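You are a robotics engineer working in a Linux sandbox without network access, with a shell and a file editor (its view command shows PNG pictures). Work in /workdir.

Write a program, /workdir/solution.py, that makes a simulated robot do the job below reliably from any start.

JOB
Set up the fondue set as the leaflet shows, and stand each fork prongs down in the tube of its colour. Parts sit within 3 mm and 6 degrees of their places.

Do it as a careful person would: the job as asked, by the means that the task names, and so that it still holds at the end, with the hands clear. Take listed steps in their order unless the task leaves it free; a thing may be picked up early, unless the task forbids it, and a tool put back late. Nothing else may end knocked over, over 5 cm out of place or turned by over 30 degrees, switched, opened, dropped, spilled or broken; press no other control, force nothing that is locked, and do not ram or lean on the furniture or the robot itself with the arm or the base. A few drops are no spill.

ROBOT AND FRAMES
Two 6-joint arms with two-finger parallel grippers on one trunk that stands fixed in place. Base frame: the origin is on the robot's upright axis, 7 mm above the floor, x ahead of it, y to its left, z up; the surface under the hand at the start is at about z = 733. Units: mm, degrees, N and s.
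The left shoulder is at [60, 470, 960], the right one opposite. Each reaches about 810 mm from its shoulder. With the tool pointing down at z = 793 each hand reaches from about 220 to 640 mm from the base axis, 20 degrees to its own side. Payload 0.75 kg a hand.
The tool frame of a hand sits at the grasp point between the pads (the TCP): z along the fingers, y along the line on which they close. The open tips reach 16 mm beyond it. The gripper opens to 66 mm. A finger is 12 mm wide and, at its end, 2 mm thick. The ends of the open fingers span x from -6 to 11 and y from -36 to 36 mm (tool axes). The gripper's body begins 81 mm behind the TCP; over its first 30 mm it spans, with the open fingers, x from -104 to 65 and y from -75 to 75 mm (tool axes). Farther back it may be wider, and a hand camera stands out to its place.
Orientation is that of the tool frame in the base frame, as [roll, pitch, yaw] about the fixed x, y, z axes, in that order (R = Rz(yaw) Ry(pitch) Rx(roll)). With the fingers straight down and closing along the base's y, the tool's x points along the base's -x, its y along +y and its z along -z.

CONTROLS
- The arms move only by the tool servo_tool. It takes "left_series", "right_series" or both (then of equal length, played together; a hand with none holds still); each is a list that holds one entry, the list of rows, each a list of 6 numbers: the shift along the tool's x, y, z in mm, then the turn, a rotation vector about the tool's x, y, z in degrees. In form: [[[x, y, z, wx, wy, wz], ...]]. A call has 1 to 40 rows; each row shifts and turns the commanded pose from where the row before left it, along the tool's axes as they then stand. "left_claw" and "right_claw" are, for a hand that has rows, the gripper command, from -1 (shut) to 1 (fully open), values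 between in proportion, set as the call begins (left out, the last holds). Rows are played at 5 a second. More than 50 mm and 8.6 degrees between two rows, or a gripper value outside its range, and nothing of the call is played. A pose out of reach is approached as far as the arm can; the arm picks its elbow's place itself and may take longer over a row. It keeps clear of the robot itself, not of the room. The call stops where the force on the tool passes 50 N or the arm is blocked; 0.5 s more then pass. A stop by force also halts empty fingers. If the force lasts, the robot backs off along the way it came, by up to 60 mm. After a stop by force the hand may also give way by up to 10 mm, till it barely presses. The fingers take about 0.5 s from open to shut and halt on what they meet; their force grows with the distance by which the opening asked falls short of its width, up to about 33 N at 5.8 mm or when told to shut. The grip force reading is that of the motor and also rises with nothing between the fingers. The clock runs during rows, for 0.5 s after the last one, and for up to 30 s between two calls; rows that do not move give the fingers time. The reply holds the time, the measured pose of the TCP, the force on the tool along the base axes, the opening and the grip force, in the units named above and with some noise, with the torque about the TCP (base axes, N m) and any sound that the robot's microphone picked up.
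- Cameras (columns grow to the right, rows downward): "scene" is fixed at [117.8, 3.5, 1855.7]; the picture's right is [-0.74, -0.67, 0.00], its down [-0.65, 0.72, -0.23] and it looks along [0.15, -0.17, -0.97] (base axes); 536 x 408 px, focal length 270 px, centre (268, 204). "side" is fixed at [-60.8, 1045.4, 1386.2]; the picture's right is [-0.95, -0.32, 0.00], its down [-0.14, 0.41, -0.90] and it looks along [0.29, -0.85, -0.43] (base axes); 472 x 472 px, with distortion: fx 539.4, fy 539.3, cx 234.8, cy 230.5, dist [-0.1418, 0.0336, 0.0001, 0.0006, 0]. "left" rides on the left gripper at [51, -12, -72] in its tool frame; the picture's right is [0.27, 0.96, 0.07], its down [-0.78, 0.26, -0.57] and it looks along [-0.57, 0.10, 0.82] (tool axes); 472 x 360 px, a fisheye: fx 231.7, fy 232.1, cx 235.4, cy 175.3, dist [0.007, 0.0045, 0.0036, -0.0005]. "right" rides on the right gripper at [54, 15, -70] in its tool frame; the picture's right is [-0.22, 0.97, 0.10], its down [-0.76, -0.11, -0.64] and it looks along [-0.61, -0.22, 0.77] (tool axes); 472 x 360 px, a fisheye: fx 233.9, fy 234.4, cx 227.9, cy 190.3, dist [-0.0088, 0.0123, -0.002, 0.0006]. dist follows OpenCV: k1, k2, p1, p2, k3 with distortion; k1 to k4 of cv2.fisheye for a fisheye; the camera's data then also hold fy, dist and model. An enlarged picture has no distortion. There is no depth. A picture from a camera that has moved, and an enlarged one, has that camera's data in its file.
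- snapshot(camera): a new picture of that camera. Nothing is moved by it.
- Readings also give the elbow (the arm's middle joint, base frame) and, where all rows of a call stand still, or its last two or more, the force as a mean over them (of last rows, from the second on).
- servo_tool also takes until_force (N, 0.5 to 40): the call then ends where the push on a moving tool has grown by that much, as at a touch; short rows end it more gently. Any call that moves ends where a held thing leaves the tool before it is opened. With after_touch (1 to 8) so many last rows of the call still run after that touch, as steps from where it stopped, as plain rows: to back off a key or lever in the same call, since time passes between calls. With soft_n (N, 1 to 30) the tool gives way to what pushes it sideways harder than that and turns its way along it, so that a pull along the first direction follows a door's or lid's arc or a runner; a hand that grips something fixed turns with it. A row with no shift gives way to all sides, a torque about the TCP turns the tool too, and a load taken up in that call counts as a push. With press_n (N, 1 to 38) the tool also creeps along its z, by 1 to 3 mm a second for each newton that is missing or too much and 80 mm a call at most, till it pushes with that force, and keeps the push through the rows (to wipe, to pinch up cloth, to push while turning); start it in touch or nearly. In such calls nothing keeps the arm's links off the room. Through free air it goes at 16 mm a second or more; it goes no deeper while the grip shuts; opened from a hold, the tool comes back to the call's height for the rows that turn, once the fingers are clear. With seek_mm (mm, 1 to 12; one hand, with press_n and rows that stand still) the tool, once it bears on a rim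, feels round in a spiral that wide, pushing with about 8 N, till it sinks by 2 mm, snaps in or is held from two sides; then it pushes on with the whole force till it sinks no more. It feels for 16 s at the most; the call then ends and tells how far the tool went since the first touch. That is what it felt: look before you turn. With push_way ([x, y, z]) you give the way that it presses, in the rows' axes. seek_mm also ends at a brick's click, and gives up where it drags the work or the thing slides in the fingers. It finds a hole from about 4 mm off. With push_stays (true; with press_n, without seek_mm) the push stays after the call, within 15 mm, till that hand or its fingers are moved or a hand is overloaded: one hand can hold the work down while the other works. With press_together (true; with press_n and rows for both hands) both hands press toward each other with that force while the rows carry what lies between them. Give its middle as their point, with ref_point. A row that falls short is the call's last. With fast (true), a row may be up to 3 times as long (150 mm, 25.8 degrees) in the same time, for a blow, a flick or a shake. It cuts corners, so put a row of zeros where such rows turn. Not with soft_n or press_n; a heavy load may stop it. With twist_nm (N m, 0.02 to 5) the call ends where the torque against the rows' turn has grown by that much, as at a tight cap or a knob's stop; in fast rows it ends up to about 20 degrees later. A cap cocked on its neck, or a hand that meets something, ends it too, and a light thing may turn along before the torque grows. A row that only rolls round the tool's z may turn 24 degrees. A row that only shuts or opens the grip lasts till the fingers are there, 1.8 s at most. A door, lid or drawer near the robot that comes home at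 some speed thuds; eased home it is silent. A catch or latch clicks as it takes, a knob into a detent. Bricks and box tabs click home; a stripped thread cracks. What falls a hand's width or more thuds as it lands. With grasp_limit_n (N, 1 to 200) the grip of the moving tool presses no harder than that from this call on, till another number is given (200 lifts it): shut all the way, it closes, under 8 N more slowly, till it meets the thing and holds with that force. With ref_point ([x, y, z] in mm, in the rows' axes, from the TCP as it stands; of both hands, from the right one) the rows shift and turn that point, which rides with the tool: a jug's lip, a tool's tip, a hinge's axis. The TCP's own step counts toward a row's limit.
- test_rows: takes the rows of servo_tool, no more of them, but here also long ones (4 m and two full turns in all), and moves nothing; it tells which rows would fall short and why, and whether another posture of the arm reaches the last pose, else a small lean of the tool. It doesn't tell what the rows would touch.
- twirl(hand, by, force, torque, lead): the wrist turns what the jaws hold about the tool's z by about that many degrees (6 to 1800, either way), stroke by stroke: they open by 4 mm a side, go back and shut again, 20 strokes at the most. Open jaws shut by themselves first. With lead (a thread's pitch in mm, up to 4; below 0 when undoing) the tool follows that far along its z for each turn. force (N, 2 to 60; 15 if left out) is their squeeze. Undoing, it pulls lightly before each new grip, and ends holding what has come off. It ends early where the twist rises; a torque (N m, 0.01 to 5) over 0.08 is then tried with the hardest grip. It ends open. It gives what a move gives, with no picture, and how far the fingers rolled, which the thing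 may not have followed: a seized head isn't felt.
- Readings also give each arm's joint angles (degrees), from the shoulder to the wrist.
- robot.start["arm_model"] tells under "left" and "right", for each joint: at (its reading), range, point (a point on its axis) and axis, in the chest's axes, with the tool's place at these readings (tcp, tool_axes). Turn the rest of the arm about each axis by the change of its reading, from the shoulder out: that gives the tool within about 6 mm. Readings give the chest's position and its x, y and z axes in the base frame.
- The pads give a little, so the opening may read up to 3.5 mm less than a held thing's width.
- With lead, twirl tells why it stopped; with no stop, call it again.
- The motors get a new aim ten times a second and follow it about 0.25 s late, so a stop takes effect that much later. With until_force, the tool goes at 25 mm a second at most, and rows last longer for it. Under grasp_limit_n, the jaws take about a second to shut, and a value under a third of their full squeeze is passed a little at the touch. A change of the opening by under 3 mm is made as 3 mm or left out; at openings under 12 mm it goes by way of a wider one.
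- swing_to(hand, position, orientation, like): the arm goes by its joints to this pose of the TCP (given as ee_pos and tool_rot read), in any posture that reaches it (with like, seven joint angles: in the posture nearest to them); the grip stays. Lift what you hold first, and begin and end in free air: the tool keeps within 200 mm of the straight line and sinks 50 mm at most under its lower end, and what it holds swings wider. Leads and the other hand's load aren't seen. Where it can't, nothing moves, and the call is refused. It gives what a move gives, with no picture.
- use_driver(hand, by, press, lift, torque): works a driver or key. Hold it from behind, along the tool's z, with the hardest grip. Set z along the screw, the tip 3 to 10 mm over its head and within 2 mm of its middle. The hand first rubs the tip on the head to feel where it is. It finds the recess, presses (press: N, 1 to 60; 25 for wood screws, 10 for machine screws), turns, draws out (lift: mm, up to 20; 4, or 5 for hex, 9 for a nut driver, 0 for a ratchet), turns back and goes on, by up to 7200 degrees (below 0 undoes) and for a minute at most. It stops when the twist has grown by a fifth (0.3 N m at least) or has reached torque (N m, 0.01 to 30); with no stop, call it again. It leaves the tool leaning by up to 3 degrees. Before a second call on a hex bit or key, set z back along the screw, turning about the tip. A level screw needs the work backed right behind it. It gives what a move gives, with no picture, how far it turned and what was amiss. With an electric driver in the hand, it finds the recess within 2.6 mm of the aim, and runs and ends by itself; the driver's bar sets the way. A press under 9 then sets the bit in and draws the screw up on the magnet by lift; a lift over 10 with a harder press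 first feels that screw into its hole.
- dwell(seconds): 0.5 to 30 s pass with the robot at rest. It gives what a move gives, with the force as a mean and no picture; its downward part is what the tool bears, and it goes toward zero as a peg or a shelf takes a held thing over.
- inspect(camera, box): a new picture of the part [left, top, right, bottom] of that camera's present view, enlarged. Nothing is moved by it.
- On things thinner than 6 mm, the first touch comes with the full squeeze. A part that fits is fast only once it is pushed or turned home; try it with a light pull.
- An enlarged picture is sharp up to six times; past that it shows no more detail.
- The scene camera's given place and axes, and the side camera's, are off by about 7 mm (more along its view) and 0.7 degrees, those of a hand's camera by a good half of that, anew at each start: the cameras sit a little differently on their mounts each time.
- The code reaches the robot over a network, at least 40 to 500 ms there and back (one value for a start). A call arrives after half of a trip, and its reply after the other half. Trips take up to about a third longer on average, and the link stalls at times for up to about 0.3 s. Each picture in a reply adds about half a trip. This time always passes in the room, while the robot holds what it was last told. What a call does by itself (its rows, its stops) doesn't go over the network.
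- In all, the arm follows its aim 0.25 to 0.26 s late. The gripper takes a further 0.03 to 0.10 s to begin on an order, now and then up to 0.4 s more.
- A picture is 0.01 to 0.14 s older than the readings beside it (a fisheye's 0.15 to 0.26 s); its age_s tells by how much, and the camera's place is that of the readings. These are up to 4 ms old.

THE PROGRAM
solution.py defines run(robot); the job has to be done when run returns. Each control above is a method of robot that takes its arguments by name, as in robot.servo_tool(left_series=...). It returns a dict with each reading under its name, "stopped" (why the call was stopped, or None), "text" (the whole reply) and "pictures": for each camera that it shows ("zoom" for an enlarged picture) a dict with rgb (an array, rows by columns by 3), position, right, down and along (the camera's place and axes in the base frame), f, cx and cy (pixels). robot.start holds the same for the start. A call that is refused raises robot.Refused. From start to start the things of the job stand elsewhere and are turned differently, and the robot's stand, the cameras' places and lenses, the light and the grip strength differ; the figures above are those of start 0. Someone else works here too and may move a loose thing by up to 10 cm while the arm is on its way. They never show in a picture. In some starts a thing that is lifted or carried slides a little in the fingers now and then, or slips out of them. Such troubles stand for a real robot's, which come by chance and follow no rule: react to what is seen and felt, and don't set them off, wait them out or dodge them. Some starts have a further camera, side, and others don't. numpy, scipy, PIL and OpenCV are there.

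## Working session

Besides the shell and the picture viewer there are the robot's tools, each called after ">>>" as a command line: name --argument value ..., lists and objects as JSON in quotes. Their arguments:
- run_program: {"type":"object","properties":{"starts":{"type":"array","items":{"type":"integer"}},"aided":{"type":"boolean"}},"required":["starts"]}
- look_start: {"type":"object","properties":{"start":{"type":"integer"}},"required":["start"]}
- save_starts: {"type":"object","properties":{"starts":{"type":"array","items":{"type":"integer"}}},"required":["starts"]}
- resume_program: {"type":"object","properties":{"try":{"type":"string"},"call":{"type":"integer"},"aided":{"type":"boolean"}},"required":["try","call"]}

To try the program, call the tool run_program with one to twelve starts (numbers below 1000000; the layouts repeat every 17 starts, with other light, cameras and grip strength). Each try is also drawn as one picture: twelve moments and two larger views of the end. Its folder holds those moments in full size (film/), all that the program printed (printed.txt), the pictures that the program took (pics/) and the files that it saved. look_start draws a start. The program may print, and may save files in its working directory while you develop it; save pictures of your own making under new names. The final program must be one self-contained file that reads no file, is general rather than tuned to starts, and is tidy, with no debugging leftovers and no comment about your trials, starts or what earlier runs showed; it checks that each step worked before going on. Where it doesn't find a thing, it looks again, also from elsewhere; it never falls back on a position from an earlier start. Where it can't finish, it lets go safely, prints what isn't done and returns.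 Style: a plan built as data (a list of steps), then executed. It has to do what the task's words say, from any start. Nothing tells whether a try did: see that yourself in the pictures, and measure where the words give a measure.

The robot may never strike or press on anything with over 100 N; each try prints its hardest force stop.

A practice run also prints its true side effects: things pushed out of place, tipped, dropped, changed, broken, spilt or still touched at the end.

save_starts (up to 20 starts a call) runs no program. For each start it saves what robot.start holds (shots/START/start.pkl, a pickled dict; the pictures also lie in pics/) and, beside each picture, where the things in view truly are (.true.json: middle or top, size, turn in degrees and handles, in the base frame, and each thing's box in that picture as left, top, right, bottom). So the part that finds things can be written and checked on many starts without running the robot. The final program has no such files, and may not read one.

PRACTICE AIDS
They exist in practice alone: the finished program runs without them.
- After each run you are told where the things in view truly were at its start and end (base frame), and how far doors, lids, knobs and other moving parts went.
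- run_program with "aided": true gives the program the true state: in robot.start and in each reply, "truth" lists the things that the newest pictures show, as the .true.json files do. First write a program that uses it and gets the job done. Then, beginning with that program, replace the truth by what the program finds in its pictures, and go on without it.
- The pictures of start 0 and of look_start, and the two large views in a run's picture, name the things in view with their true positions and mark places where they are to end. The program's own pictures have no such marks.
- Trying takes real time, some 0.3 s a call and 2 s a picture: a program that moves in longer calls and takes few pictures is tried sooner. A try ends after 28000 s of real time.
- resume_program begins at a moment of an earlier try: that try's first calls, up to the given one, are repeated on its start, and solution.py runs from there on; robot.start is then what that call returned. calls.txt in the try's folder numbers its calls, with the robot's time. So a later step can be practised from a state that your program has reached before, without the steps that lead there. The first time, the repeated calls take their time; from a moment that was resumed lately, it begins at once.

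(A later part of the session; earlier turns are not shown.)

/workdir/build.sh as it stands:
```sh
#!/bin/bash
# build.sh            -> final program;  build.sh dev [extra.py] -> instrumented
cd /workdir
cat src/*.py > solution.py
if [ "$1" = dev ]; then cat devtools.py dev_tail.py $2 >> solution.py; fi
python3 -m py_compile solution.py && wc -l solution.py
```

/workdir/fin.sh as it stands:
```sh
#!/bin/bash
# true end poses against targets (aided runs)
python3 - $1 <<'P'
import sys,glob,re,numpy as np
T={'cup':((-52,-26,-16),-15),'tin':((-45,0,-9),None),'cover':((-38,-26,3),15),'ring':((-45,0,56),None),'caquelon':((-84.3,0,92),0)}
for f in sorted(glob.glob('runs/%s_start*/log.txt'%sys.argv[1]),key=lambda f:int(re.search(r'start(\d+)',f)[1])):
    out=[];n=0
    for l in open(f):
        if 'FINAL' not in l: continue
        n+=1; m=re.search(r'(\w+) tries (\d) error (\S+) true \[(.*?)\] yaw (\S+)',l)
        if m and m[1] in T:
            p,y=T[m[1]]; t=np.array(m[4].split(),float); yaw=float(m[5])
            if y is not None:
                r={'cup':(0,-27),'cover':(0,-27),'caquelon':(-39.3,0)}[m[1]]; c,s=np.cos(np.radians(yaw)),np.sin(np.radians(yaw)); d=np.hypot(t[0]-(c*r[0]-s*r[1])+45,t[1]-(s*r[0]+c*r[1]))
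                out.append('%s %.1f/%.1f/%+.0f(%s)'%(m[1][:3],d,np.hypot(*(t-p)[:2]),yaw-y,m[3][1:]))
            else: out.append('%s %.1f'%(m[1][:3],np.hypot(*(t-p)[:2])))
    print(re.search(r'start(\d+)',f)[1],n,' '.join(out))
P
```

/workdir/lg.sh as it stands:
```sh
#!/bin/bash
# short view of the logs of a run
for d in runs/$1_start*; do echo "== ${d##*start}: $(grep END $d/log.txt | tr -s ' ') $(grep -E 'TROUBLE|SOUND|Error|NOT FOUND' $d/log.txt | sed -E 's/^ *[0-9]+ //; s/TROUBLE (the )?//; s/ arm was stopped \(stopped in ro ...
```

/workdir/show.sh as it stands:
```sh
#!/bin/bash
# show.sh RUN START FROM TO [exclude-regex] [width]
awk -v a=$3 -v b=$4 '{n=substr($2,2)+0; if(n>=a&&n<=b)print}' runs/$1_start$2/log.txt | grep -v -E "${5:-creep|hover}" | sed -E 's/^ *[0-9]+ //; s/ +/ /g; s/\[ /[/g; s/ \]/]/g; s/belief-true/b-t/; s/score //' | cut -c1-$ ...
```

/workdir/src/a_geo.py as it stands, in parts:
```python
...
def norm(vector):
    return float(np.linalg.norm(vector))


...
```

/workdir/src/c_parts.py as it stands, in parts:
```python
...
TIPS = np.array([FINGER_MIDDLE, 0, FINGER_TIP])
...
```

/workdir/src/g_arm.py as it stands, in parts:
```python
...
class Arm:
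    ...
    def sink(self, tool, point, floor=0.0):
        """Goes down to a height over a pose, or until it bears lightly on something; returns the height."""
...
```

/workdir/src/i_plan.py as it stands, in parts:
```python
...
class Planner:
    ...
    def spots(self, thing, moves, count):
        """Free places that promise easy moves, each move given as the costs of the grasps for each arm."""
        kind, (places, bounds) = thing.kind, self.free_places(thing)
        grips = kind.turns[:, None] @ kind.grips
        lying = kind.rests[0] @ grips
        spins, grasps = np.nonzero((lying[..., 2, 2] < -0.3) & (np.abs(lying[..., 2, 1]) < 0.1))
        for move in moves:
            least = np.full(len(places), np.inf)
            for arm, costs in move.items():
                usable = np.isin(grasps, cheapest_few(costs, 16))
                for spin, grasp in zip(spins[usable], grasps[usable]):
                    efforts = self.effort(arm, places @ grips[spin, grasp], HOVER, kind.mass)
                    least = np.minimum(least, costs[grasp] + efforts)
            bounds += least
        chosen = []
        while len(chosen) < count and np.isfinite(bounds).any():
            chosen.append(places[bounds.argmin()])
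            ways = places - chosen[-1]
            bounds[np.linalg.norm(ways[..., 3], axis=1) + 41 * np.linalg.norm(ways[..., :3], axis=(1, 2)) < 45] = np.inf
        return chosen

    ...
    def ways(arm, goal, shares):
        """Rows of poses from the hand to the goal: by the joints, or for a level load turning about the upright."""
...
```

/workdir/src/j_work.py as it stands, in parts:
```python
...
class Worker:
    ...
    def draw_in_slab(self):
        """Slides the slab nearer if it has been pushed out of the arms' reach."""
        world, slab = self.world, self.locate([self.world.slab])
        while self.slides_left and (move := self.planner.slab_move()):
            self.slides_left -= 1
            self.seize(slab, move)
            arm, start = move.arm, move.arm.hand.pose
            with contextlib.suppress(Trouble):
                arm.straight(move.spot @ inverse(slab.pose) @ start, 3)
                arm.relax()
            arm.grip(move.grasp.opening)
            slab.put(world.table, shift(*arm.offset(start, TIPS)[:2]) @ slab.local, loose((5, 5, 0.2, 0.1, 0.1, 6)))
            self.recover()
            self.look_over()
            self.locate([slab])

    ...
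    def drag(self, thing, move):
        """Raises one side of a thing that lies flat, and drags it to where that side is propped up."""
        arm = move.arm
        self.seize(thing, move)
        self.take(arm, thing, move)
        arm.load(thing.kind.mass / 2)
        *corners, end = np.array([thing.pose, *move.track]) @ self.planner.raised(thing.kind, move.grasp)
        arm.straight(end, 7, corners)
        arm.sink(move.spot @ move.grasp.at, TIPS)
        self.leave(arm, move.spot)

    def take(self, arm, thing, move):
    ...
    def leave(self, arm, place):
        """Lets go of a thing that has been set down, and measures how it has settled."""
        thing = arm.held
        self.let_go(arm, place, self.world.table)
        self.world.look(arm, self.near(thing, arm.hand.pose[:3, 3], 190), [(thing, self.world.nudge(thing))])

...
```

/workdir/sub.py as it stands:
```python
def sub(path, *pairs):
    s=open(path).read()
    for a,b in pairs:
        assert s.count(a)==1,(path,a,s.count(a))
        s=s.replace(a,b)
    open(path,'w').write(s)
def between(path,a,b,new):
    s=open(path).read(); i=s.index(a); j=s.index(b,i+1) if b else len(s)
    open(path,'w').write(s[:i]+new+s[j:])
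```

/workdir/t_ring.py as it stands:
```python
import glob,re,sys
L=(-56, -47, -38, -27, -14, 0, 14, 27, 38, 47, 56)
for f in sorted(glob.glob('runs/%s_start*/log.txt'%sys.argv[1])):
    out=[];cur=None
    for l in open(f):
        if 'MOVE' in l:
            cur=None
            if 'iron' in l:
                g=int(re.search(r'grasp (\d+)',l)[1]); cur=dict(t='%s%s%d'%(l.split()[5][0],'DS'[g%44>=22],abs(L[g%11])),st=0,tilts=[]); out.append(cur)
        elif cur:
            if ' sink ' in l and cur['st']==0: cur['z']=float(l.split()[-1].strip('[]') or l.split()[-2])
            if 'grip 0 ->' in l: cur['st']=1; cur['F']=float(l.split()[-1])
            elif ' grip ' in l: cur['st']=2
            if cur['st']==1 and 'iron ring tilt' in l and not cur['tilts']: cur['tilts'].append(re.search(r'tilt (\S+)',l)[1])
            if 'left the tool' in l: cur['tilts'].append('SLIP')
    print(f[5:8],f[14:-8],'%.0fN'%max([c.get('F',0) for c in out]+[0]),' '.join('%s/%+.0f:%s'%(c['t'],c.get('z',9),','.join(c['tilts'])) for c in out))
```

>>> run_program --starts '[41,46,44,48,45,47,50,42]' --aided true

```text
start 41: the program ran to its end; ended at 1067 s after 699 calls; force stops 0; side effects: none; picture: runs/041_start41/film.png
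truly, at the start (base frame, mm): slate slab middle [634.0, -161.0, 782.0], turned -107.0 degrees; burner cup middle [452.0, -151.0, 750.0], turned -100.0 degrees; fuel paste tin middle [441.0, -282.0, 753.0], turned -127.0 degrees; burner cover middle [443.0, -8.0, 746.0], turned 160.0 degrees; stove leg middle [404.0, -379.0, 788.0], turned -172.0 degrees; stove leg middle [421.0, -418.0, 788.0], turned -131.0 degrees; stove leg middle [438.0, -456.0, 788.0], turned -89.0 degrees; iron ring middle [656.0, 147.0, 753.0], turned 92.0 degrees; small caquelon middle [594.0, -505.0, 772.0], turned 93.0 degrees; long fork middle [456.0, 189.0, 745.0], turned -103.0 degrees; long fork middle [500.0, 160.0, 745.0], turned -94.0 degrees; long fork middle [534.0, 99.0, 745.0], turned -92.0 degrees; long fork middle [412.0, 184.0, 745.0], turned -91.0 degrees; leg block middle [421.0, -418.0, 751.0], turned -67.0 degrees; wooden rest middle [654.0, 151.0, 745.0], turned -106.0 degrees
truly, at the end (base frame, mm): slate slab middle [634.0, -161.0, 782.0], turned -107.0 degrees; burner cup middle [625.0, -104.0, 767.0], turned -122.0 degrees; fuel paste tin middle [648.0, -118.0, 774.0], turned -70.0 degrees; burner cover middle [621.0, -116.0, 785.0], turned -92.0 degrees; stove leg middle [711.0, -138.0, 800.0], turned -93.0 degrees; stove leg middle [633.0, -54.0, 800.0], turned -52.0 degrees; stove leg middle [599.0, -163.0, 800.0], turned -16.0 degrees; iron ring middle [648.0, -118.0, 838.0], turned 12.0 degrees; small caquelon middle [659.0, -80.0, 874.0], turned -108.0 degrees; long fork middle [456.0, 189.0, 745.0], turned -103.0 degrees; long fork middle [500.0, 160.0, 745.0], turned -94.0 degrees; long fork middle [534.0, 99.0, 745.0], turned -92.0 degrees; long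 fork middle [412.0, 184.0, 745.0], turned -91.0 degrees
The fondue set is set up.

start 46: the program ran to its end; ended at 1034 s after 675 calls; force stops 0; side effects: none; picture: runs/041_start46/film.png
truly, at the start (base frame, mm): slate slab middle [593.0, -117.0, 782.0], turned -89.0 degrees; burner cup middle [368.0, -137.0, 749.0], turned 144.0 degrees; fuel paste tin middle [352.0, -282.0, 752.0], turned 106.0 degrees; burner cover middle [357.0, 0.0, 746.0], turned -82.0 degrees; stove leg middle [389.0, -476.0, 788.0], turned -102.0 degrees; stove leg middle [363.0, -509.0, 788.0], turned -85.0 degrees; stove leg middle [336.0, -542.0, 788.0], turned -9.0 degrees; iron ring middle [547.0, 158.0, 753.0], turned 125.0 degrees; small caquelon middle [565.0, -406.0, 772.0], turned -179.0 degrees; long fork middle [360.0, 208.0, 744.0], turned -94.0 degrees; long fork middle [407.0, 202.0, 744.0], turned -89.0 degrees; long fork middle [325.0, 198.0, 744.0], turned -89.0 degrees; long fork middle [445.0, 208.0, 744.0], turned -93.0 degrees; wooden rest middle [547.0, 160.0, 744.0], turned -78.0 degrees; leg block middle [363.0, -509.0, 751.0], turned -128.0 degrees
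truly, at the end (base frame, mm): slate slab middle [593.0, -117.0, 782.0], turned -89.0 degrees; burner cup middle [566.0, -65.0, 766.0], turned -106.0 degrees; fuel paste tin middle [591.0, -72.0, 773.0], turned -104.0 degrees; burner cover middle [566.0, -80.0, 785.0], turned -73.0 degrees; stove leg middle [560.0, -130.0, 800.0], turned -14.0 degrees; stove leg middle [558.0, -15.0, 800.0], turned -177.0 degrees; stove leg middle [658.0, -70.0, 800.0], turned -86.0 degrees; iron ring middle [593.0, -72.0, 838.0], turned 31.0 degrees; small caquelon middle [591.0, -32.0, 874.0], turned -88.0 degrees; long fork middle [360.0, 208.0, 744.0], turned -94.0 degrees; long fork middle [407.0, 202.0, 744.0], turned -89.0 degrees; long fork middle [325.0, 198.0, 744.0], turned -89.0 degrees; long fork middle [445.0, 208.0, 744.0], turned -93.0 degrees; leg block middle [362.0, -508.0, 751.0], turned -128.0 degrees
The fondue set is set up.

start 44: the program ran to its end; ended at 1412 s after 790 calls; force stops 1, the hardest at 50 N; side effects: none; picture: runs/041_start44/film.png
truly, at the start (base frame, mm): slate slab middle [589.0, -117.0, 780.0], turned -91.0 degrees; burner cup middle [346.0, -156.0, 747.0], turned 173.0 degrees; fuel paste tin middle [451.0, -310.0, 750.0], turned -51.0 degrees; burner cover middle [358.0, -29.0, 744.0], turned 57.0 degrees; stove leg middle [467.0, -402.0, 786.0], turned -102.0 degrees; stove leg middle [468.0, -444.0, 786.0], turned 35.0 degrees; stove leg middle [469.0, -486.0, 786.0], turned 162.0 degrees; iron ring middle [623.0, 125.0, 751.0], turned 100.0 degrees; small caquelon middle [716.0, -427.0, 770.0], turned 2.0 degrees; long fork middle [424.0, 169.0, 742.0], turned -101.0 degrees; long fork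 middle [396.0, 185.0, 742.0], turned -95.0 degrees; long fork middle [282.0, 171.0, 742.0], turned -87.0 degrees; long fork middle [333.0, 225.0, 742.0], turned -73.0 degrees; wooden rest middle [625.0, 130.0, 742.0], turned -104.0 degrees; leg block middle [468.0, -444.0, 749.0], turned -89.0 degrees
truly, at the end (base frame, mm): slate slab middle [589.0, -117.0, 780.0], turned -92.0 degrees; burner cup middle [564.0, -64.0, 764.0], turned -107.0 degrees; fuel paste tin middle [590.0, -72.0, 771.0], turned 4.0 degrees; burner cover middle [564.0, -78.0, 783.0], turned -77.0 degrees; stove leg middle [656.0, -74.0, 798.0], turned -16.0 degrees; stove leg middle [558.0, -14.0, 798.0], turned 151.0 degrees; stove leg middle [555.0, -128.0, 798.0], turned 113.0 degrees; iron ring middle [591.0, -72.0, 836.0], turned 28.0 degrees; small caquelon middle [592.0, -33.0, 872.0], turned -92.0 degrees; long fork middle [424.0, 169.0, 742.0], turned -101.0 degrees; long fork middle [396.0, 185.0, 742.0], turned -95.0 degrees; long fork middle [282.0, 171.0, 742.0], turned -87.0 degrees; long fork middle [333.0, 225.0, 742.0], turned -73.0 degrees
The fondue set is set up.

start 48: the program ran to its end; ended at 1200 s after 688 calls; force stops 0; side effects: none; picture: runs/041_start48/film.png
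truly, at the start (base frame, mm): slate slab middle [538.0, -55.0, 783.0], turned -168.0 degrees; burner cup middle [604.0, -226.0, 751.0], turned 100.0 degrees; fuel paste tin middle [336.0, -102.0, 754.0], turned 27.0 degrees; burner cover middle [277.0, 15.0, 747.0], turned 6.0 degrees; stove leg middle [353.0, -265.0, 789.0], turned -135.0 degrees; stove leg middle [345.0, -307.0, 789.0], turned -33.0 degrees; stove leg middle [338.0, -348.0, 789.0], turned 62.0 degrees; iron ring middle [502.0, 176.0, 754.0], turned -84.0 degrees; small caquelon middle [610.0, -434.0, 773.0], turned 125.0 degrees; long fork middle [301.0, 237.0, 746.0], turned -102.0 degrees; long fork middle [392.0, 216.0, 746.0], turned -85.0 degrees; long fork middle [338.0, 117.0, 746.0], turned -95.0 degrees; long fork middle [216.0, 209.0, 746.0], turned -93.0 degrees; leg block middle [345.0, -307.0, 752.0], turned -100.0 degrees; wooden rest middle [498.0, 179.0, 746.0], turned -92.0 degrees; leaflet middle [805.0, -82.0, 873.0], turned -88.0 degrees
truly, at the end (base frame, mm): slate slab middle [538.0, -55.0, 783.0], turned -168.0 degrees; burner cup middle [584.0, -19.0, 768.0], turned 177.0 degrees; fuel paste tin middle [583.0, -46.0, 775.0], turned 58.0 degrees; burner cover middle [570.0, -23.0, 786.0], turned -153.0 degrees; stove leg middle [519.0, -25.0, 801.0], turned 174.0 degrees; stove leg middle [596.0, -111.0, 801.0], turned -102.0 degrees; stove leg middle [631.0, -2.0, 801.0], turned -15.0 degrees; iron ring middle [583.0, -47.0, 839.0], turned -168.0 degrees; small caquelon middle [621.0, -38.0, 875.0], turned -168.0 degrees; long fork middle [301.0, 237.0, 746.0], turned -102.0 degrees; long fork middle [392.0, 216.0, 746.0], turned -85.0 degrees; long fork middle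 [338.0, 117.0, 746.0], turned -95.0 degrees; long fork middle [216.0, 209.0, 746.0], turned -93.0 degrees
The fondue set is set up.

start 45: the program ran to its end; ended at 1069 s after 706 calls; force stops 0; side effects: none; picture: runs/041_start45/film.png
truly, at the start (base frame, mm): slate slab middle [603.0, -80.0, 782.0], turned -89.0 degrees; burner cup middle [427.0, -173.0, 749.0], turned 102.0 degrees; fuel paste tin middle [283.0, -184.0, 752.0], turned -94.0 degrees; burner cover middle [373.0, -43.0, 746.0], turned -12.0 degrees; stove leg middle [371.0, -355.0, 788.0], turned -54.0 degrees; stove leg middle [389.0, -393.0, 788.0], turned 44.0 degrees; stove leg middle [408.0, -430.0, 788.0], turned 103.0 degrees; iron ring middle [548.0, 250.0, 753.0], turned -65.0 degrees; small caquelon middle [583.0, -382.0, 772.0], turned 50.0 degrees; long fork middle [366.0, 249.0, 744.0], turned -98.0 degrees; long fork middle [268.0, 284.0, 744.0], turned 96.0 degrees; long fork middle [309.0, 263.0, 744.0], turned -81.0 degrees; long fork middle [422.0, 274.0, 744.0], turned 93.0 degrees; wooden rest middle [551.0, 252.0, 744.0], turned -85.0 degrees; leg block middle [389.0, -393.0, 751.0], turned -64.0 degrees
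truly, at the end (base frame, mm): slate slab middle [603.0, -80.0, 782.0], turned -89.0 degrees; burner cup middle [576.0, -28.0, 766.0], turned -104.0 degrees; fuel paste tin middle [603.0, -35.0, 773.0], turned 163.0 degrees; burner cover middle [576.0, -42.0, 785.0], turned -75.0 degrees; stove leg middle [668.0, -34.0, 800.0], turned 43.0 degrees; stove leg middle [568.0, 21.0, 800.0], turned 123.0 degrees; stove leg middle [570.0, -93.0, 800.0], turned -159.0 degrees; iron ring middle [603.0, -36.0, 838.0], turned -89.0 degrees; small caquelon middle [601.0, 2.0, 874.0], turned -89.0 degrees; long fork middle [366.0, 249.0, 744.0], turned -98.0 degrees; long fork middle [268.0, 284.0, 744.0], turned 96.0 degrees; long fork middle [309.0, 263.0, 744.0], turned -81.0 degrees; long fork middle [422.0, 274.0, 744.0], turned 93.0 degrees
The fondue set is set up.

start 47: the program ran to its end; ended at 1095 s after 753 calls; force stops 0; side effects: none; picture: runs/041_start47/film.png
truly, at the start (base frame, mm): slate slab middle [582.0, -120.0, 777.0], turned -106.0 degrees; burner cup middle [412.0, -115.0, 745.0], turned 169.0 degrees; fuel paste tin middle [368.0, -243.0, 748.0], turned -42.0 degrees; burner cover middle [393.0, 47.0, 741.0], turned -18.0 degrees; stove leg middle [395.0, -330.0, 783.0], turned 54.0 degrees; stove leg middle [396.0, -372.0, 783.0], turned -57.0 degrees; stove leg middle [397.0, -414.0, 783.0], turned -91.0 degrees; iron ring middle [646.0, 162.0, 748.0], turned -82.0 degrees; small caquelon middle [557.0, -469.0, 767.0], turned 16.0 degrees; long fork middle [406.0, 301.0, 740.0], turned -105.0 degrees; long fork middle [529.0, 265.0, 740.0], turned 86.0 degrees; long fork middle [473.0, 239.0, 740.0], turned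 77.0 degrees; long fork middle [362.0, 266.0, 740.0], turned -94.0 degrees; leg block middle [396.0, -372.0, 746.0], turned -89.0 degrees; wooden rest middle [644.0, 161.0, 740.0], turned -93.0 degrees
truly, at the end (base frame, mm): slate slab middle [582.0, -120.0, 777.0], turned -106.0 degrees; burner cup middle [572.0, -64.0, 762.0], turned -121.0 degrees; fuel paste tin middle [594.0, -78.0, 769.0], turned 18.0 degrees; burner cover middle [568.0, -77.0, 780.0], turned -91.0 degrees; stove leg middle [658.0, -95.0, 795.0], turned 148.0 degrees; stove leg middle [578.0, -13.0, 795.0], turned 32.0 degrees; stove leg middle [547.0, -123.0, 795.0], turned -140.0 degrees; iron ring middle [595.0, -78.0, 833.0], turned -106.0 degrees; small caquelon middle [604.0, -40.0, 869.0], turned -106.0 degrees; long fork middle [406.0, 301.0, 740.0], turned -105.0 degrees; long fork middle [529.0, 265.0, 740.0], turned 86.0 degrees; long fork middle [473.0, 239.0, 740.0], turned 77.0 degrees; long fork middle [362.0, 266.0, 740.0], turned -94.0 degrees
The fondue set is set up.

start 50: the program ran to its end; ended at 1027 s after 652 calls; force stops 0; side effects: none; picture: runs/041_start50/film.png
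truly, at the start (base frame, mm): slate slab middle [549.0, -128.0, 781.0], turned -108.0 degrees; burner cup middle [362.0, -114.0, 749.0], turned -102.0 degrees; fuel paste tin middle [321.0, -301.0, 752.0], turned -157.0 degrees; burner cover middle [378.0, 32.0, 745.0], turned 105.0 degrees; stove leg middle [336.0, -377.0, 787.0], turned -7.0 degrees; stove leg middle [332.0, -419.0, 787.0], turned 129.0 degrees; stove leg middle [327.0, -461.0, 787.0], turned -21.0 degrees; iron ring middle [617.0, 174.0, 752.0], turned 95.0 degrees; small caquelon middle [554.0, -388.0, 771.0], turned -28.0 degrees; long fork middle [319.0, 203.0, 744.0], turned 83.0 degrees; long fork middle [350.0, 212.0, 744.0], turned -95.0 degrees; long fork middle [419.0, 212.0, 744.0], turned -85.0 degrees; long fork middle [471.0, 154.0, 744.0], turned 84.0 degrees; leg block middle [332.0, -419.0, 750.0], turned -96.0 degrees
truly, at the end (base frame, mm): slate slab middle [549.0, -128.0, 781.0], turned -108.0 degrees; burner cup middle [539.0, -71.0, 766.0], turned -123.0 degrees; fuel paste tin middle [562.0, -86.0, 773.0], turned -105.0 degrees; burner cover middle [535.0, -85.0, 784.0], turned -91.0 degrees; stove leg middle [514.0, -129.0, 799.0], turned -19.0 degrees; stove leg middle [549.0, -20.0, 799.0], turned -3.0 degrees; stove leg middle [626.0, -105.0, 799.0], turned -168.0 degrees; iron ring middle [563.0, -86.0, 837.0], turned 132.0 degrees; small caquelon middle [576.0, -49.0, 873.0], turned -108.0 degrees; long fork middle [319.0, 203.0, 744.0], turned 83.0 degrees; long fork middle [350.0, 212.0, 744.0], turned -95.0 degrees; long fork middle [419.0, 212.0, 744.0], turned -85.0 degrees; long fork middle [471.0, 154.0, 744.0], turned 84.0 degrees; leg block middle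 [331.0, -419.0, 750.0], turned -95.0 degrees
The fondue set is set up.

start 42: the program ran to its end; ended at 937 s after 639 calls; force stops 0; side effects: none; picture: runs/041_start42/film.png
truly, at the start (base frame, mm): slate slab middle [553.0, -72.0, 778.0], turned -84.0 degrees; burner cup middle [324.0, -60.0, 746.0], turned -71.0 degrees; fuel paste tin middle [343.0, -275.0, 749.0], turned 35.0 degrees; burner cover middle [381.0, 43.0, 742.0], turned 24.0 degrees; stove leg middle [350.0, -390.0, 784.0], turned -95.0 degrees; stove leg middle [340.0, -431.0, 784.0], turned 130.0 degrees; stove leg middle [329.0, -471.0, 784.0], turned -102.0 degrees; iron ring middle [564.0, 224.0, 749.0], turned 83.0 degrees; small caquelon middle [600.0, -397.0, 768.0], turned -7.0 degrees; long fork middle [276.0, 312.0, 741.0], turned 97.0 degrees; long fork middle [322.0, 255.0, 741.0], turned 93.0 degrees; long fork middle [380.0, 244.0, 741.0], turned 86.0 degrees; long fork middle [433.0, 269.0, 741.0], turned 76.0 degrees; leg block middle [340.0, -431.0, 747.0], turned -105.0 degrees; wooden rest middle [566.0, 219.0, 741.0], turned -112.0 degrees
truly, at the end (base frame, mm): slate slab middle [553.0, -72.0, 778.0], turned -84.0 degrees; burner cup middle [521.0, -23.0, 763.0], turned -100.0 degrees; fuel paste tin middle [547.0, -27.0, 770.0], turned 176.0 degrees; burner cover middle [523.0, -37.0, 781.0], turned -69.0 degrees; stove leg middle [522.0, -88.0, 796.0], turned -153.0 degrees; stove leg middle [510.0, 26.0, 796.0], turned 63.0 degrees; stove leg middle [614.0, -20.0, 796.0], turned -142.0 degrees; iron ring middle [549.0, -27.0, 834.0], turned 36.0 degrees; small caquelon middle [544.0, 12.0, 870.0], turned -84.0 degrees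; long fork middle [276.0, 312.0, 741.0], turned 97.0 degrees; long fork middle [322.0, 255.0, 741.0], turned 93.0 degrees; long fork middle [380.0, 244.0, 741.0], turned 86.0 degrees; long fork middle [433.0, 269.0, 741.0], turned 76.0 degrees; leg block middle [340.0, -430.0, 747.0], turned -105.0 degrees
The fondue set is set up.
```

```bash
cd /workdir; ./lg.sh 041; ./fin.sh 041; python3 t_ring.py 041; grep -E "HOIST|DRAG" runs/041*/log.txt | cut -c10-140
```

```text
== 41:  1064 #699 END real 937 
     offers+-4
== 42:  936 #639 END real 854 #531 caquelon isn't where it was;
   cup* 0.3/1.1;   offers+-4
== 44:  1403 #790 END real 1161 #617 caquelon isn't where it was;#647 right stop 9 force;#649 right stop 8 arm was blocked; the commanded pose is now;
     offers+-3
== 45:  1066 #706 END real 1004 #143 fuel tin isn't where it was;
     offers+-3
== 46:  1033 #675 END real 912 #196 right stop 8 slip;#506 right stop 5 slip;
   cup* 0.1/1.2; cup* 0.0/0.6;   offers+-4
== 47:  1092 #753 END real 1017 #66 burner cup isn't where it was;
     offers+2
== 48:  1194 #688 END real 995 #235 right stop 9 slip;#498 left stop 9 slip;
     offers+-4
== 50:  1024 #652 END real 915 
   cove* 0.2/2.0;   offers+-2
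41 8 cup 0.8/0.7/+0(.17) tin 0.8 cov 1.3/1.3/+0(.28) rin 0.8 caq 0.7/0.5/-1(.16)
42 8 cup 0.8/0.7/-1(.32) tin 1.4 cov 0.2/0.2/+0(.18) rin 0.7 caq 0.3/0.3/+0(.24)
44 8 cup 0.7/0.8/+0(.19) tin 0.6 cov 0.2/0.3/+0(.25) rin 0.4 caq 0.2/0.2/+0(.28)
45 8 cup 0.5/0.5/+0(.22) tin 0.8 cov 0.1/0.6/-1(.19) rin 1.3 caq 2.4/2.4/+0(.36)
46 8 cup 0.5/0.5/-2(.27) tin 1.2 cov 0.4/0.6/+1(.20) rin 0.8 caq 0.7/0.9/+1(.44)
47 8 cup 1.4/1.3/+0(.22) tin 1.3 cov 0.9/0.9/+0(.15) rin 1.3 caq 1.6/1.6/+0(.39)
48 8 cup 0.7/0.6/+0(.16) tin 1.1 cov 1.5/1.4/+0(.26) rin 1.7 caq 0.7/0.7/+0(.20)
50 8 cup 1.4/1.4/+0(.16) tin 1.2 cov 0.9/1.5/+2(.41) rin 0.8 caq 1.5/1.5/+0(.23)
041 41 32N lS38/+0:0.8 rS0/+1: rD38/-1:11.3
041 42 33N lD0/-1:2.4 rD38/-0:6.9
041 44 25N lD38/+0:6.4 rS0/+2: rD38/+0:11.2
041 45 34N lD0/-0:0.8 rD38/-1:7.8
041 46 33N lD14/+0:3.3 rS0/+2:SLIP rS14/+0: rD38/+0:13.9
041 47 23N lD38/+1:0.2 rD38/-0:6.6
041 48 30N lD38/+1:SLIP lD38/+0:1.1 rD38/+1:10.4
041 50 23N lD38/+0:1.6 rD27/+1:6.9
start41/log.txt:  713 #479 HOIST [-36.4  16.6   0. ] burden 7.3
start41/log.txt:  748 #499 MOVE iron ring right cost 16.2 grasp 82 [ 414.  -297.2  755. ] DRAG real 677
start44/log.txt:  853 #480 HOIST [-27.8  11.3   0. ] burden 6.2
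start44/log.txt:  896 #498 MOVE iron ring right cost 12.2 grasp 38 [ 406.7 -333.7  748.9] DRAG real 743
start44/log.txt: 1151 #645 HOIST [-39.9  -3.    0. ] burden 83.9
start45/log.txt:  780 #495 HOIST [ -7.7 -12.9   0. ] burden 0.9
start46/log.txt:  752 #486 MOVE iron ring right cost 14.4 grasp 126 [ 358.5 -399.2  755.4] DRAG real 679
start46/log.txt:  808 #518 MOVE iron ring right cost 10.5 grasp 127 [ 364.9 -391.5  752.8] DRAG real 720
start47/log.txt:  765 #519 HOIST [-27.   13.1   0. ] burden 3.8
start47/log.txt:  829 #554 HOIST [-24.2 -17.7   0. ] burden 3.4
start50/log.txt:  783 #493 HOIST [-14.3   4.5   0. ] burden 2.6
start50/log.txt:  937 #594 HOIST [-14.7   2.8   0. ] burden 1.8
```

```bash
cd /workdir; ./show.sh 041 46 486 540 'pic|hover' 150 | head -50; echo; ./show.sh 041 44 600 670 'pic|creep|hover' 170
```

```text
#486 MOVE iron ring right cost 14.4 grasp 126 [358.5 -399.2 755.4] DRAG real 679
#487 travel right err [-1.6 3.2 0.2] q [56 43 76 0 62 102] open 41.6
#490 iron ring tilt 0.2 true [-118.5 -201. 2.5] yaw 150 tilt 0 b-t [-1.3 0.9 -0.6]
#491 creep err [-2.3 3.3 -0.] 0.4 sl 0+00-- open 41.6
#492 creep err [-2.6 3.3 0.5] 0.5 sl -+00-- open 41.6
#493 creep err [0.2 -0.2 0.1] 0.8 sl -00-+- open 41.6
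#496 iron ring tilt 0.2 true [-118.5 -201. 2.5] yaw 150 tilt 0 b-t [-1.2 0.9 -0.6]
#497 creep err [-0.2 0.6 -1.] 0.3 sl 0++0-0 open 41.6
#498 creep err [-0.6 0.2 1.5] 0.4 sl 0+0--+ open 41.3
#499 creep err [-0.6 0.2 1.5] 0.4 sl 0+0--+ open 41.3
#500 creep err [-0.2 0.8 3.9] 0.3 sl 0+0--+ open 41.1
#501 sink [-0.4 0.7 1.5]
#502 grip 0 -> 26.0 32.9
#504 straight err [-1.7 1.3 -1.9] 0.5 open 26.0
#505 STOPPED [-0.9, -0.2, -1.5] [-48.9, -15.1, 0.0, 103.7, -2.0, 94.5, 0.6] 38.2 [-5.8, -1.4, -0.6] [10.6, 11.3, 0.0, 138.9, -23.3, 30.6, 53.8] 0.0
#505 REGAIN right [-0. -0. -0.3 0. 0.3 -0.3 -0.1 0. -0. 0.1 0.1 0.]
#506 TROUBLE the right arm was stopped (stopped in row 5 (right hand): the held thing left the tool; the commanded pose is now the measured one)
#507 grip 12.0 -> 12.0 0.1
#508 straight err [-0.3 -0.6 -0.8] 0.2 open 12.0
#518 find iron ring (array([354.2, -406.9, 739.2]), 7, 'true [285.7 -247. 17.5] yaw 172 tilt 12 b-t [1.3 -3.2 -16.4]')
#518 survey slab 0.62/2424, leaf 0.61/1543, caqu 0.67/1189, rest 0.70/1127, bloc 0.51/534, cove* 0.65/673, cup* 0.62/125, tin* 0.00/0, red 0.75/592, y
#518 MOVE iron ring right cost 10.5 grasp 127 [364.9 -391.5 752.8] DRAG real 720
#519 travel right err [-0.9 0.1 0.3] q [1 14 129 -2 50 29] open 42.1
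#522 iron ring tilt 9.5 true [285.7 -247. 17.5] yaw 172 tilt 12 b-t [-1.2 -2.6 -2.4]
#523 creep err [0.1 0.4 0.5] 0.4 sl +++--+ open 42.1
#524 creep err [1.5 0.6 0.2] 0.2 sl 0+0--+ open 42.1
#525 creep err [0. -1.2 0.3] 0.6 sl 000-++ open 42.1
#528 iron ring tilt 9.5 true [285.7 -247. 17.5] yaw 172 tilt 12 b-t [-1.1 -2.6 -2.4]
#529 creep err [-0.3 -0.5 -0.2] 0.5 sl 0+00-+ open 42.1
#530 creep err [0.6 0.8 0.1] 0.6 sl 0+0+-- open 42.1
#530 sink [0.6 0.8 0.1]
#531 grip 0 -> 26.0 32.9
#532 straight err [0.3 -0.9 -0.7] 0.1 open 26.0
#533 creep err [-1.1 0.2 -0.6] 0.4 sl --++-- open 26.0
#534 creep err [-0.8 -0.1 0.9] 0.3 sl 0+0--+ open 26.0
#535 creep err [-0.2 -0.1 2.2] 0.3 sl 0+0--+ open 26.0
#536 creep err [-0.1 0. 2.2] 0.3 sl 0+00-+ open 26.0
#537 creep err [0.5 -0.3 2.5] 0.3 sl 0+0--+ open 26.0
#537 sink [0.5 -0.3 -0.]
#538 grip 38.0 -> 38.0 0.0
#539 straight err [1. 0.5 1.] 0.4 open 38.0

#611 survey slab 0.62/2253, leaf 0.69/1672, caqu 0.67/1454, ring* 0.63/1036, rest 0.59/1140, bloc 0.68/558, cove* 0.63/620, cup* 0.64/77, tin* 0.00/0, red 0.67/545, yell 
#611 MOVE caquelon right cost 45.5 grasp 8 [387.3 -259.4 761.6] real 920
#612 travel right err [0.3 0.5 -0.1] q [6 52 58 -33 50 -113] open 23.8
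#615 caquelon tilt 0.1 true [254.8 153. 33.5] yaw 92 tilt 0 b-t [51.4 -17.3 0.1]
#617 caquelon tilt 0.1 true [254.8 153. 33.5] yaw 92 tilt 0 b-t [51.4 -17.3 0.1]
#617 TROUBLE the caquelon isn't where it was
#631 find caquelon (array([765. , -376.4, 761.6]), 0, 'true [254.8 153. 33.5] yaw 92 tilt 0 b-t [1. -0.9 0.]')
#631 survey slab 0.61/2249, leaf 0.69/1673, caqu 0.01/1453, ring* 0.63/1036, rest 0.58/1140, bloc 0.69/558, cove* 0.63/620, cup* 0.63/77, tin* 0.00/0, red 0.67/545, yell 
#631 MOVE caquelon right cost 93.0 grasp 415 [597.3 -409.4 761.6] real 942
#632 travel right err [-0.8 -0.9 0.8] q [4 56 49 34 48 119] open 23.8
#635 caquelon tilt 0.1 true [254.8 153. 33.5] yaw 92 tilt 0 b-t [1.1 -0.7 -0.1]
#641 caquelon tilt 0.1 true [254.8 153. 33.5] yaw 92 tilt 0 b-t [1.1 -0.7 -0.]
#644 sink [-0.7 -0.3 -0.7]
#645 grip 0 -> 3.4 25.3
#645 HOIST [-39.9 -3. 0.] burden 83.9
#646 STOPPED [-27.7, -1.6, 2.1] [4.3, 60.1, 0.0, 49.6, 35.1, 45.4, 116.4] 3.4
#646 REGAIN right [-0.1 -0. 0.2 0.1 -0.3 -0.4 0.1 -0.1 -0. -0. 0. -0.1]
#647 TROUBLE the right arm was stopped (stopped in row 9 (right hand): the force on the tool passed its limit at 50 N (the readings are from after the stop); the commande
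#648 STOPPED [-12.1, -0.7, -1.5] [4.3, 60.2, 0.0, 47.6, 32.7, 49.6, 118.8] 3.4
#648 REGAIN right [0. 0. 0. 0. 0. 0. 0. 0. 0. 0. 0. 0.]
#649 TROUBLE the right arm was stopped (stopped in row 8 (right hand): the arm was blocked; the commanded pose is now the measured one)
#650 travel right err [-5.6 0.9 -23.9] q [-1 42 85 52 48 79] open 3.4
#653 caquelon tilt 5.1 true [274.9 36.6 39.5] yaw 108 tilt 6 b-t [0.7 -1. 0.5]
#662 sink [2.3 0.3 0.2]
#663 grip 15.4 -> 15.4 0.1
#664 straight err [0.6 -0.9 9.6] 0.7 open 15.4
#667 caquelon tilt 0.2 true [274.4 51.6 33.5] yaw 112 tilt 0 b-t [1.2 -1.6 -0.3]
```

```bash
cd /workdir && ./show.sh 041 45 600 706 'pic|creep' 140 | tail -48
```

```text
#613 caquelon tilt 0.2 true [104. -232.8 33.5] yaw -111 tilt 0 b-t [1. 0.1 -0.2]
#618 hover 13 [0.4 -0.1 12.5]
#621 caquelon tilt 0.3 true [104. -232.8 33.5] yaw -111 tilt 0 b-t [1. 0.1 -0.2]
#622 hover 4 [0.7 0.2 3.3]
#623 sink [-0.8 -1. -0.5]
#624 grip 0 -> 5.5 32.7
#625 straight err [1. 1.3 0.4] 0.3 open 5.7
#628 caquelon tilt 6.3 true [100. -232.8 75.5] yaw -110 tilt 2 b-t [4.5 -2.5 -4.2]
#630 travel right err [0.7 -1.9 -0.4] q [39 41 59 -20 48 -129] open 6.0
#631 travel left err [-2.5 -1.8 0.] q [-19 31 74 -57 57 45] open 37.7
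#633 slab tilt 0.1 true [0. -0. 43.5] yaw 0 tilt 0 b-t [0. 0. -0.]
#634 caquelon tilt 5.0 true [-81.1 -3.6 164.5] yaw 1 tilt 5 b-t [-0.8 -0.4 0.3]
#636 caquelon tilt 5.0 true [-81.1 -3.6 164.5] yaw 1 tilt 5 b-t [-0.5 -0.4 0.3]
#644 hover 14 [1.2 0.2 15.6]
#646 caquelon tilt 1.5 true [-84. 2.5 149.5] yaw -1 tilt 2 b-t [-1.2 -0.4 0.2]
#648 caquelon tilt 1.9 true [-84. 2.5 149.5] yaw -1 tilt 2 b-t [-0.6 -0.7 -0.1]
#656 hover 9.5 [0.3 -0.7 10.6]
#660 sink [2.7 -0.4 1.6]
#662 caquelon tilt 1.3 true [-83.9 4.5 136.5] yaw 0 tilt 1 b-t [-0.7 -0.6 0.2]
#664 caquelon tilt 1.4 true [-83.9 4.5 136.5] yaw 0 tilt 1 b-t [-0.5 -0.2 -0.1]
#664 entered True 2.0 3.6
#669 hover 0.8 [0.7 -1.1 -0.4]
#669 sink [0.7 -1.1 -0.4]
#671 caquelon tilt 1.2 true [-83. 1.4 136.5] yaw 0 tilt 1 b-t [-1.1 -0.4 0.6]
#673 caquelon tilt 1.2 true [-83. 1.4 136.5] yaw 0 tilt 1 b-t [-0.7 -0.2 0.6]
#678 hover 0.8 [1.7 -0.9 -0.1]
#678 sink [1.7 -0.9 -0.1]
#680 caquelon tilt 1.5 true [-83. 1.4 137.5] yaw 0 tilt 1 b-t [-0.7 -0.3 0.2]
#682 caquelon tilt 1.7 true [-83. 1.4 137.5] yaw 0 tilt 1 b-t [-0.5 0. 0.1]
#685 hover 0.8 [0.3 -0.6 -0.4]
#685 sink [0.3 -0.6 -0.4]
#687 caquelon tilt 0.8 true [-83. 0.4 136.5] yaw 0 tilt 1 b-t [-0.9 -0.5 0.3]
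#689 caquelon tilt 0.9 true [-83. 0.4 136.5] yaw 0 tilt 1 b-t [-0.4 -0.5 0.2]
#690 grip 17.7 -> 17.7 0.1
#691 straight err [-1. -1.6 -1.5] 0.4 open 17.7
#693 caquelon tilt 0.2 true [-82. -0.6 135.5] yaw 0 tilt 0 b-t [-1.5 -0.2 0.1]
#694 caquelon tilt 0.1 true [-82. -0.6 135.5] yaw 0 tilt 0 b-t [-1.3 -0.1 0.]
#694 DONE caquelon error 0.36 [1. -0.5 -0. -0. 0. 0.3] true [-82. -0.6 135.5] yaw 0 tilt 0 b-t [-1.3 -0.1 0.]
#706 survey slab 0.66/2019, leaf 0.68/1568, caqu* 0.71/1331, ring* 0.45/500, rest 0.68/1137, bloc 0.63/531, cove* 0.75/60, cup* 0.68/61, tin
#706 FINAL burner cup tries 1 error 0.22 true [-52.5 -26.1 27.5] yaw -15 tilt 0 b-t [0.2 0.3 -0.4]
#706 FINAL fuel tin tries 2 error 0.19 true [-45. 0.8 34.5] yaw -108 tilt 0 b-t [-1.1 -0.8 -0.2]
#706 FINAL burner cover tries 1 error 0.19 true [-38.5 -26.3 46.5] yaw 14 tilt 0 b-t [-0.1 0.2 -0.9]
#706 FINAL stove leg tries 1 error 0.04 true [-44.9 65.8 61.5] yaw 132 tilt 0 b-t [-0.3 0.4 -0.7]
#706 FINAL stove leg tries 1 error 0.08 true [-101.6 -33.2 61.5] yaw -148 tilt 0 b-t [-0.2 -0. -0.7]
#706 FINAL stove leg tries 1 error 0.04 true [12.4 -33.2 61.5] yaw -70 tilt 0 b-t [-0.4 -0. -0.5]
#706 FINAL iron ring tries 1 error 0.67 true [-44. 0.8 99.5] yaw 0 tilt 0 b-t [-2. 1. -0.5]
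#706 FINAL caquelon tries 1 error 0.36 true [-82. -0.6 135.5] yaw 0 tilt 0 b-t [-1.3 -0.1 0.]
#706 END real 1004
```

```bash
cd /workdir && python3 - <<'P'
from sub import sub
sub('src/j_work.py',('''        arm.sink(move.spot @ move.grasp.at, TIPS)
        self.leave(arm, move.spot)
''','''        with contextlib.suppress(Trouble):
            arm.sink(move.spot @ move.grasp.at, TIPS, 2)
        self.leave(arm, move.spot)
'''))
sub('src/i_plan.py',('''            ways = places - chosen[-1]
            bounds[np.linalg.norm(ways[..., 3], axis=1) + 41 * np.linalg.norm(ways[..., :3], axis=(1, 2)) < 45] = np.inf
''','''            ways = np.linalg.norm(places - chosen[-1], axis=1)
            bounds[ways[:, 3] + 41 * np.linalg.norm(ways[:, :3], axis=1) < 45] = np.inf
'''))
P
awk 'length>120{print FILENAME": "FNR}' src/*.py; ./build.sh dev
```

```text
2584 solution.py
```

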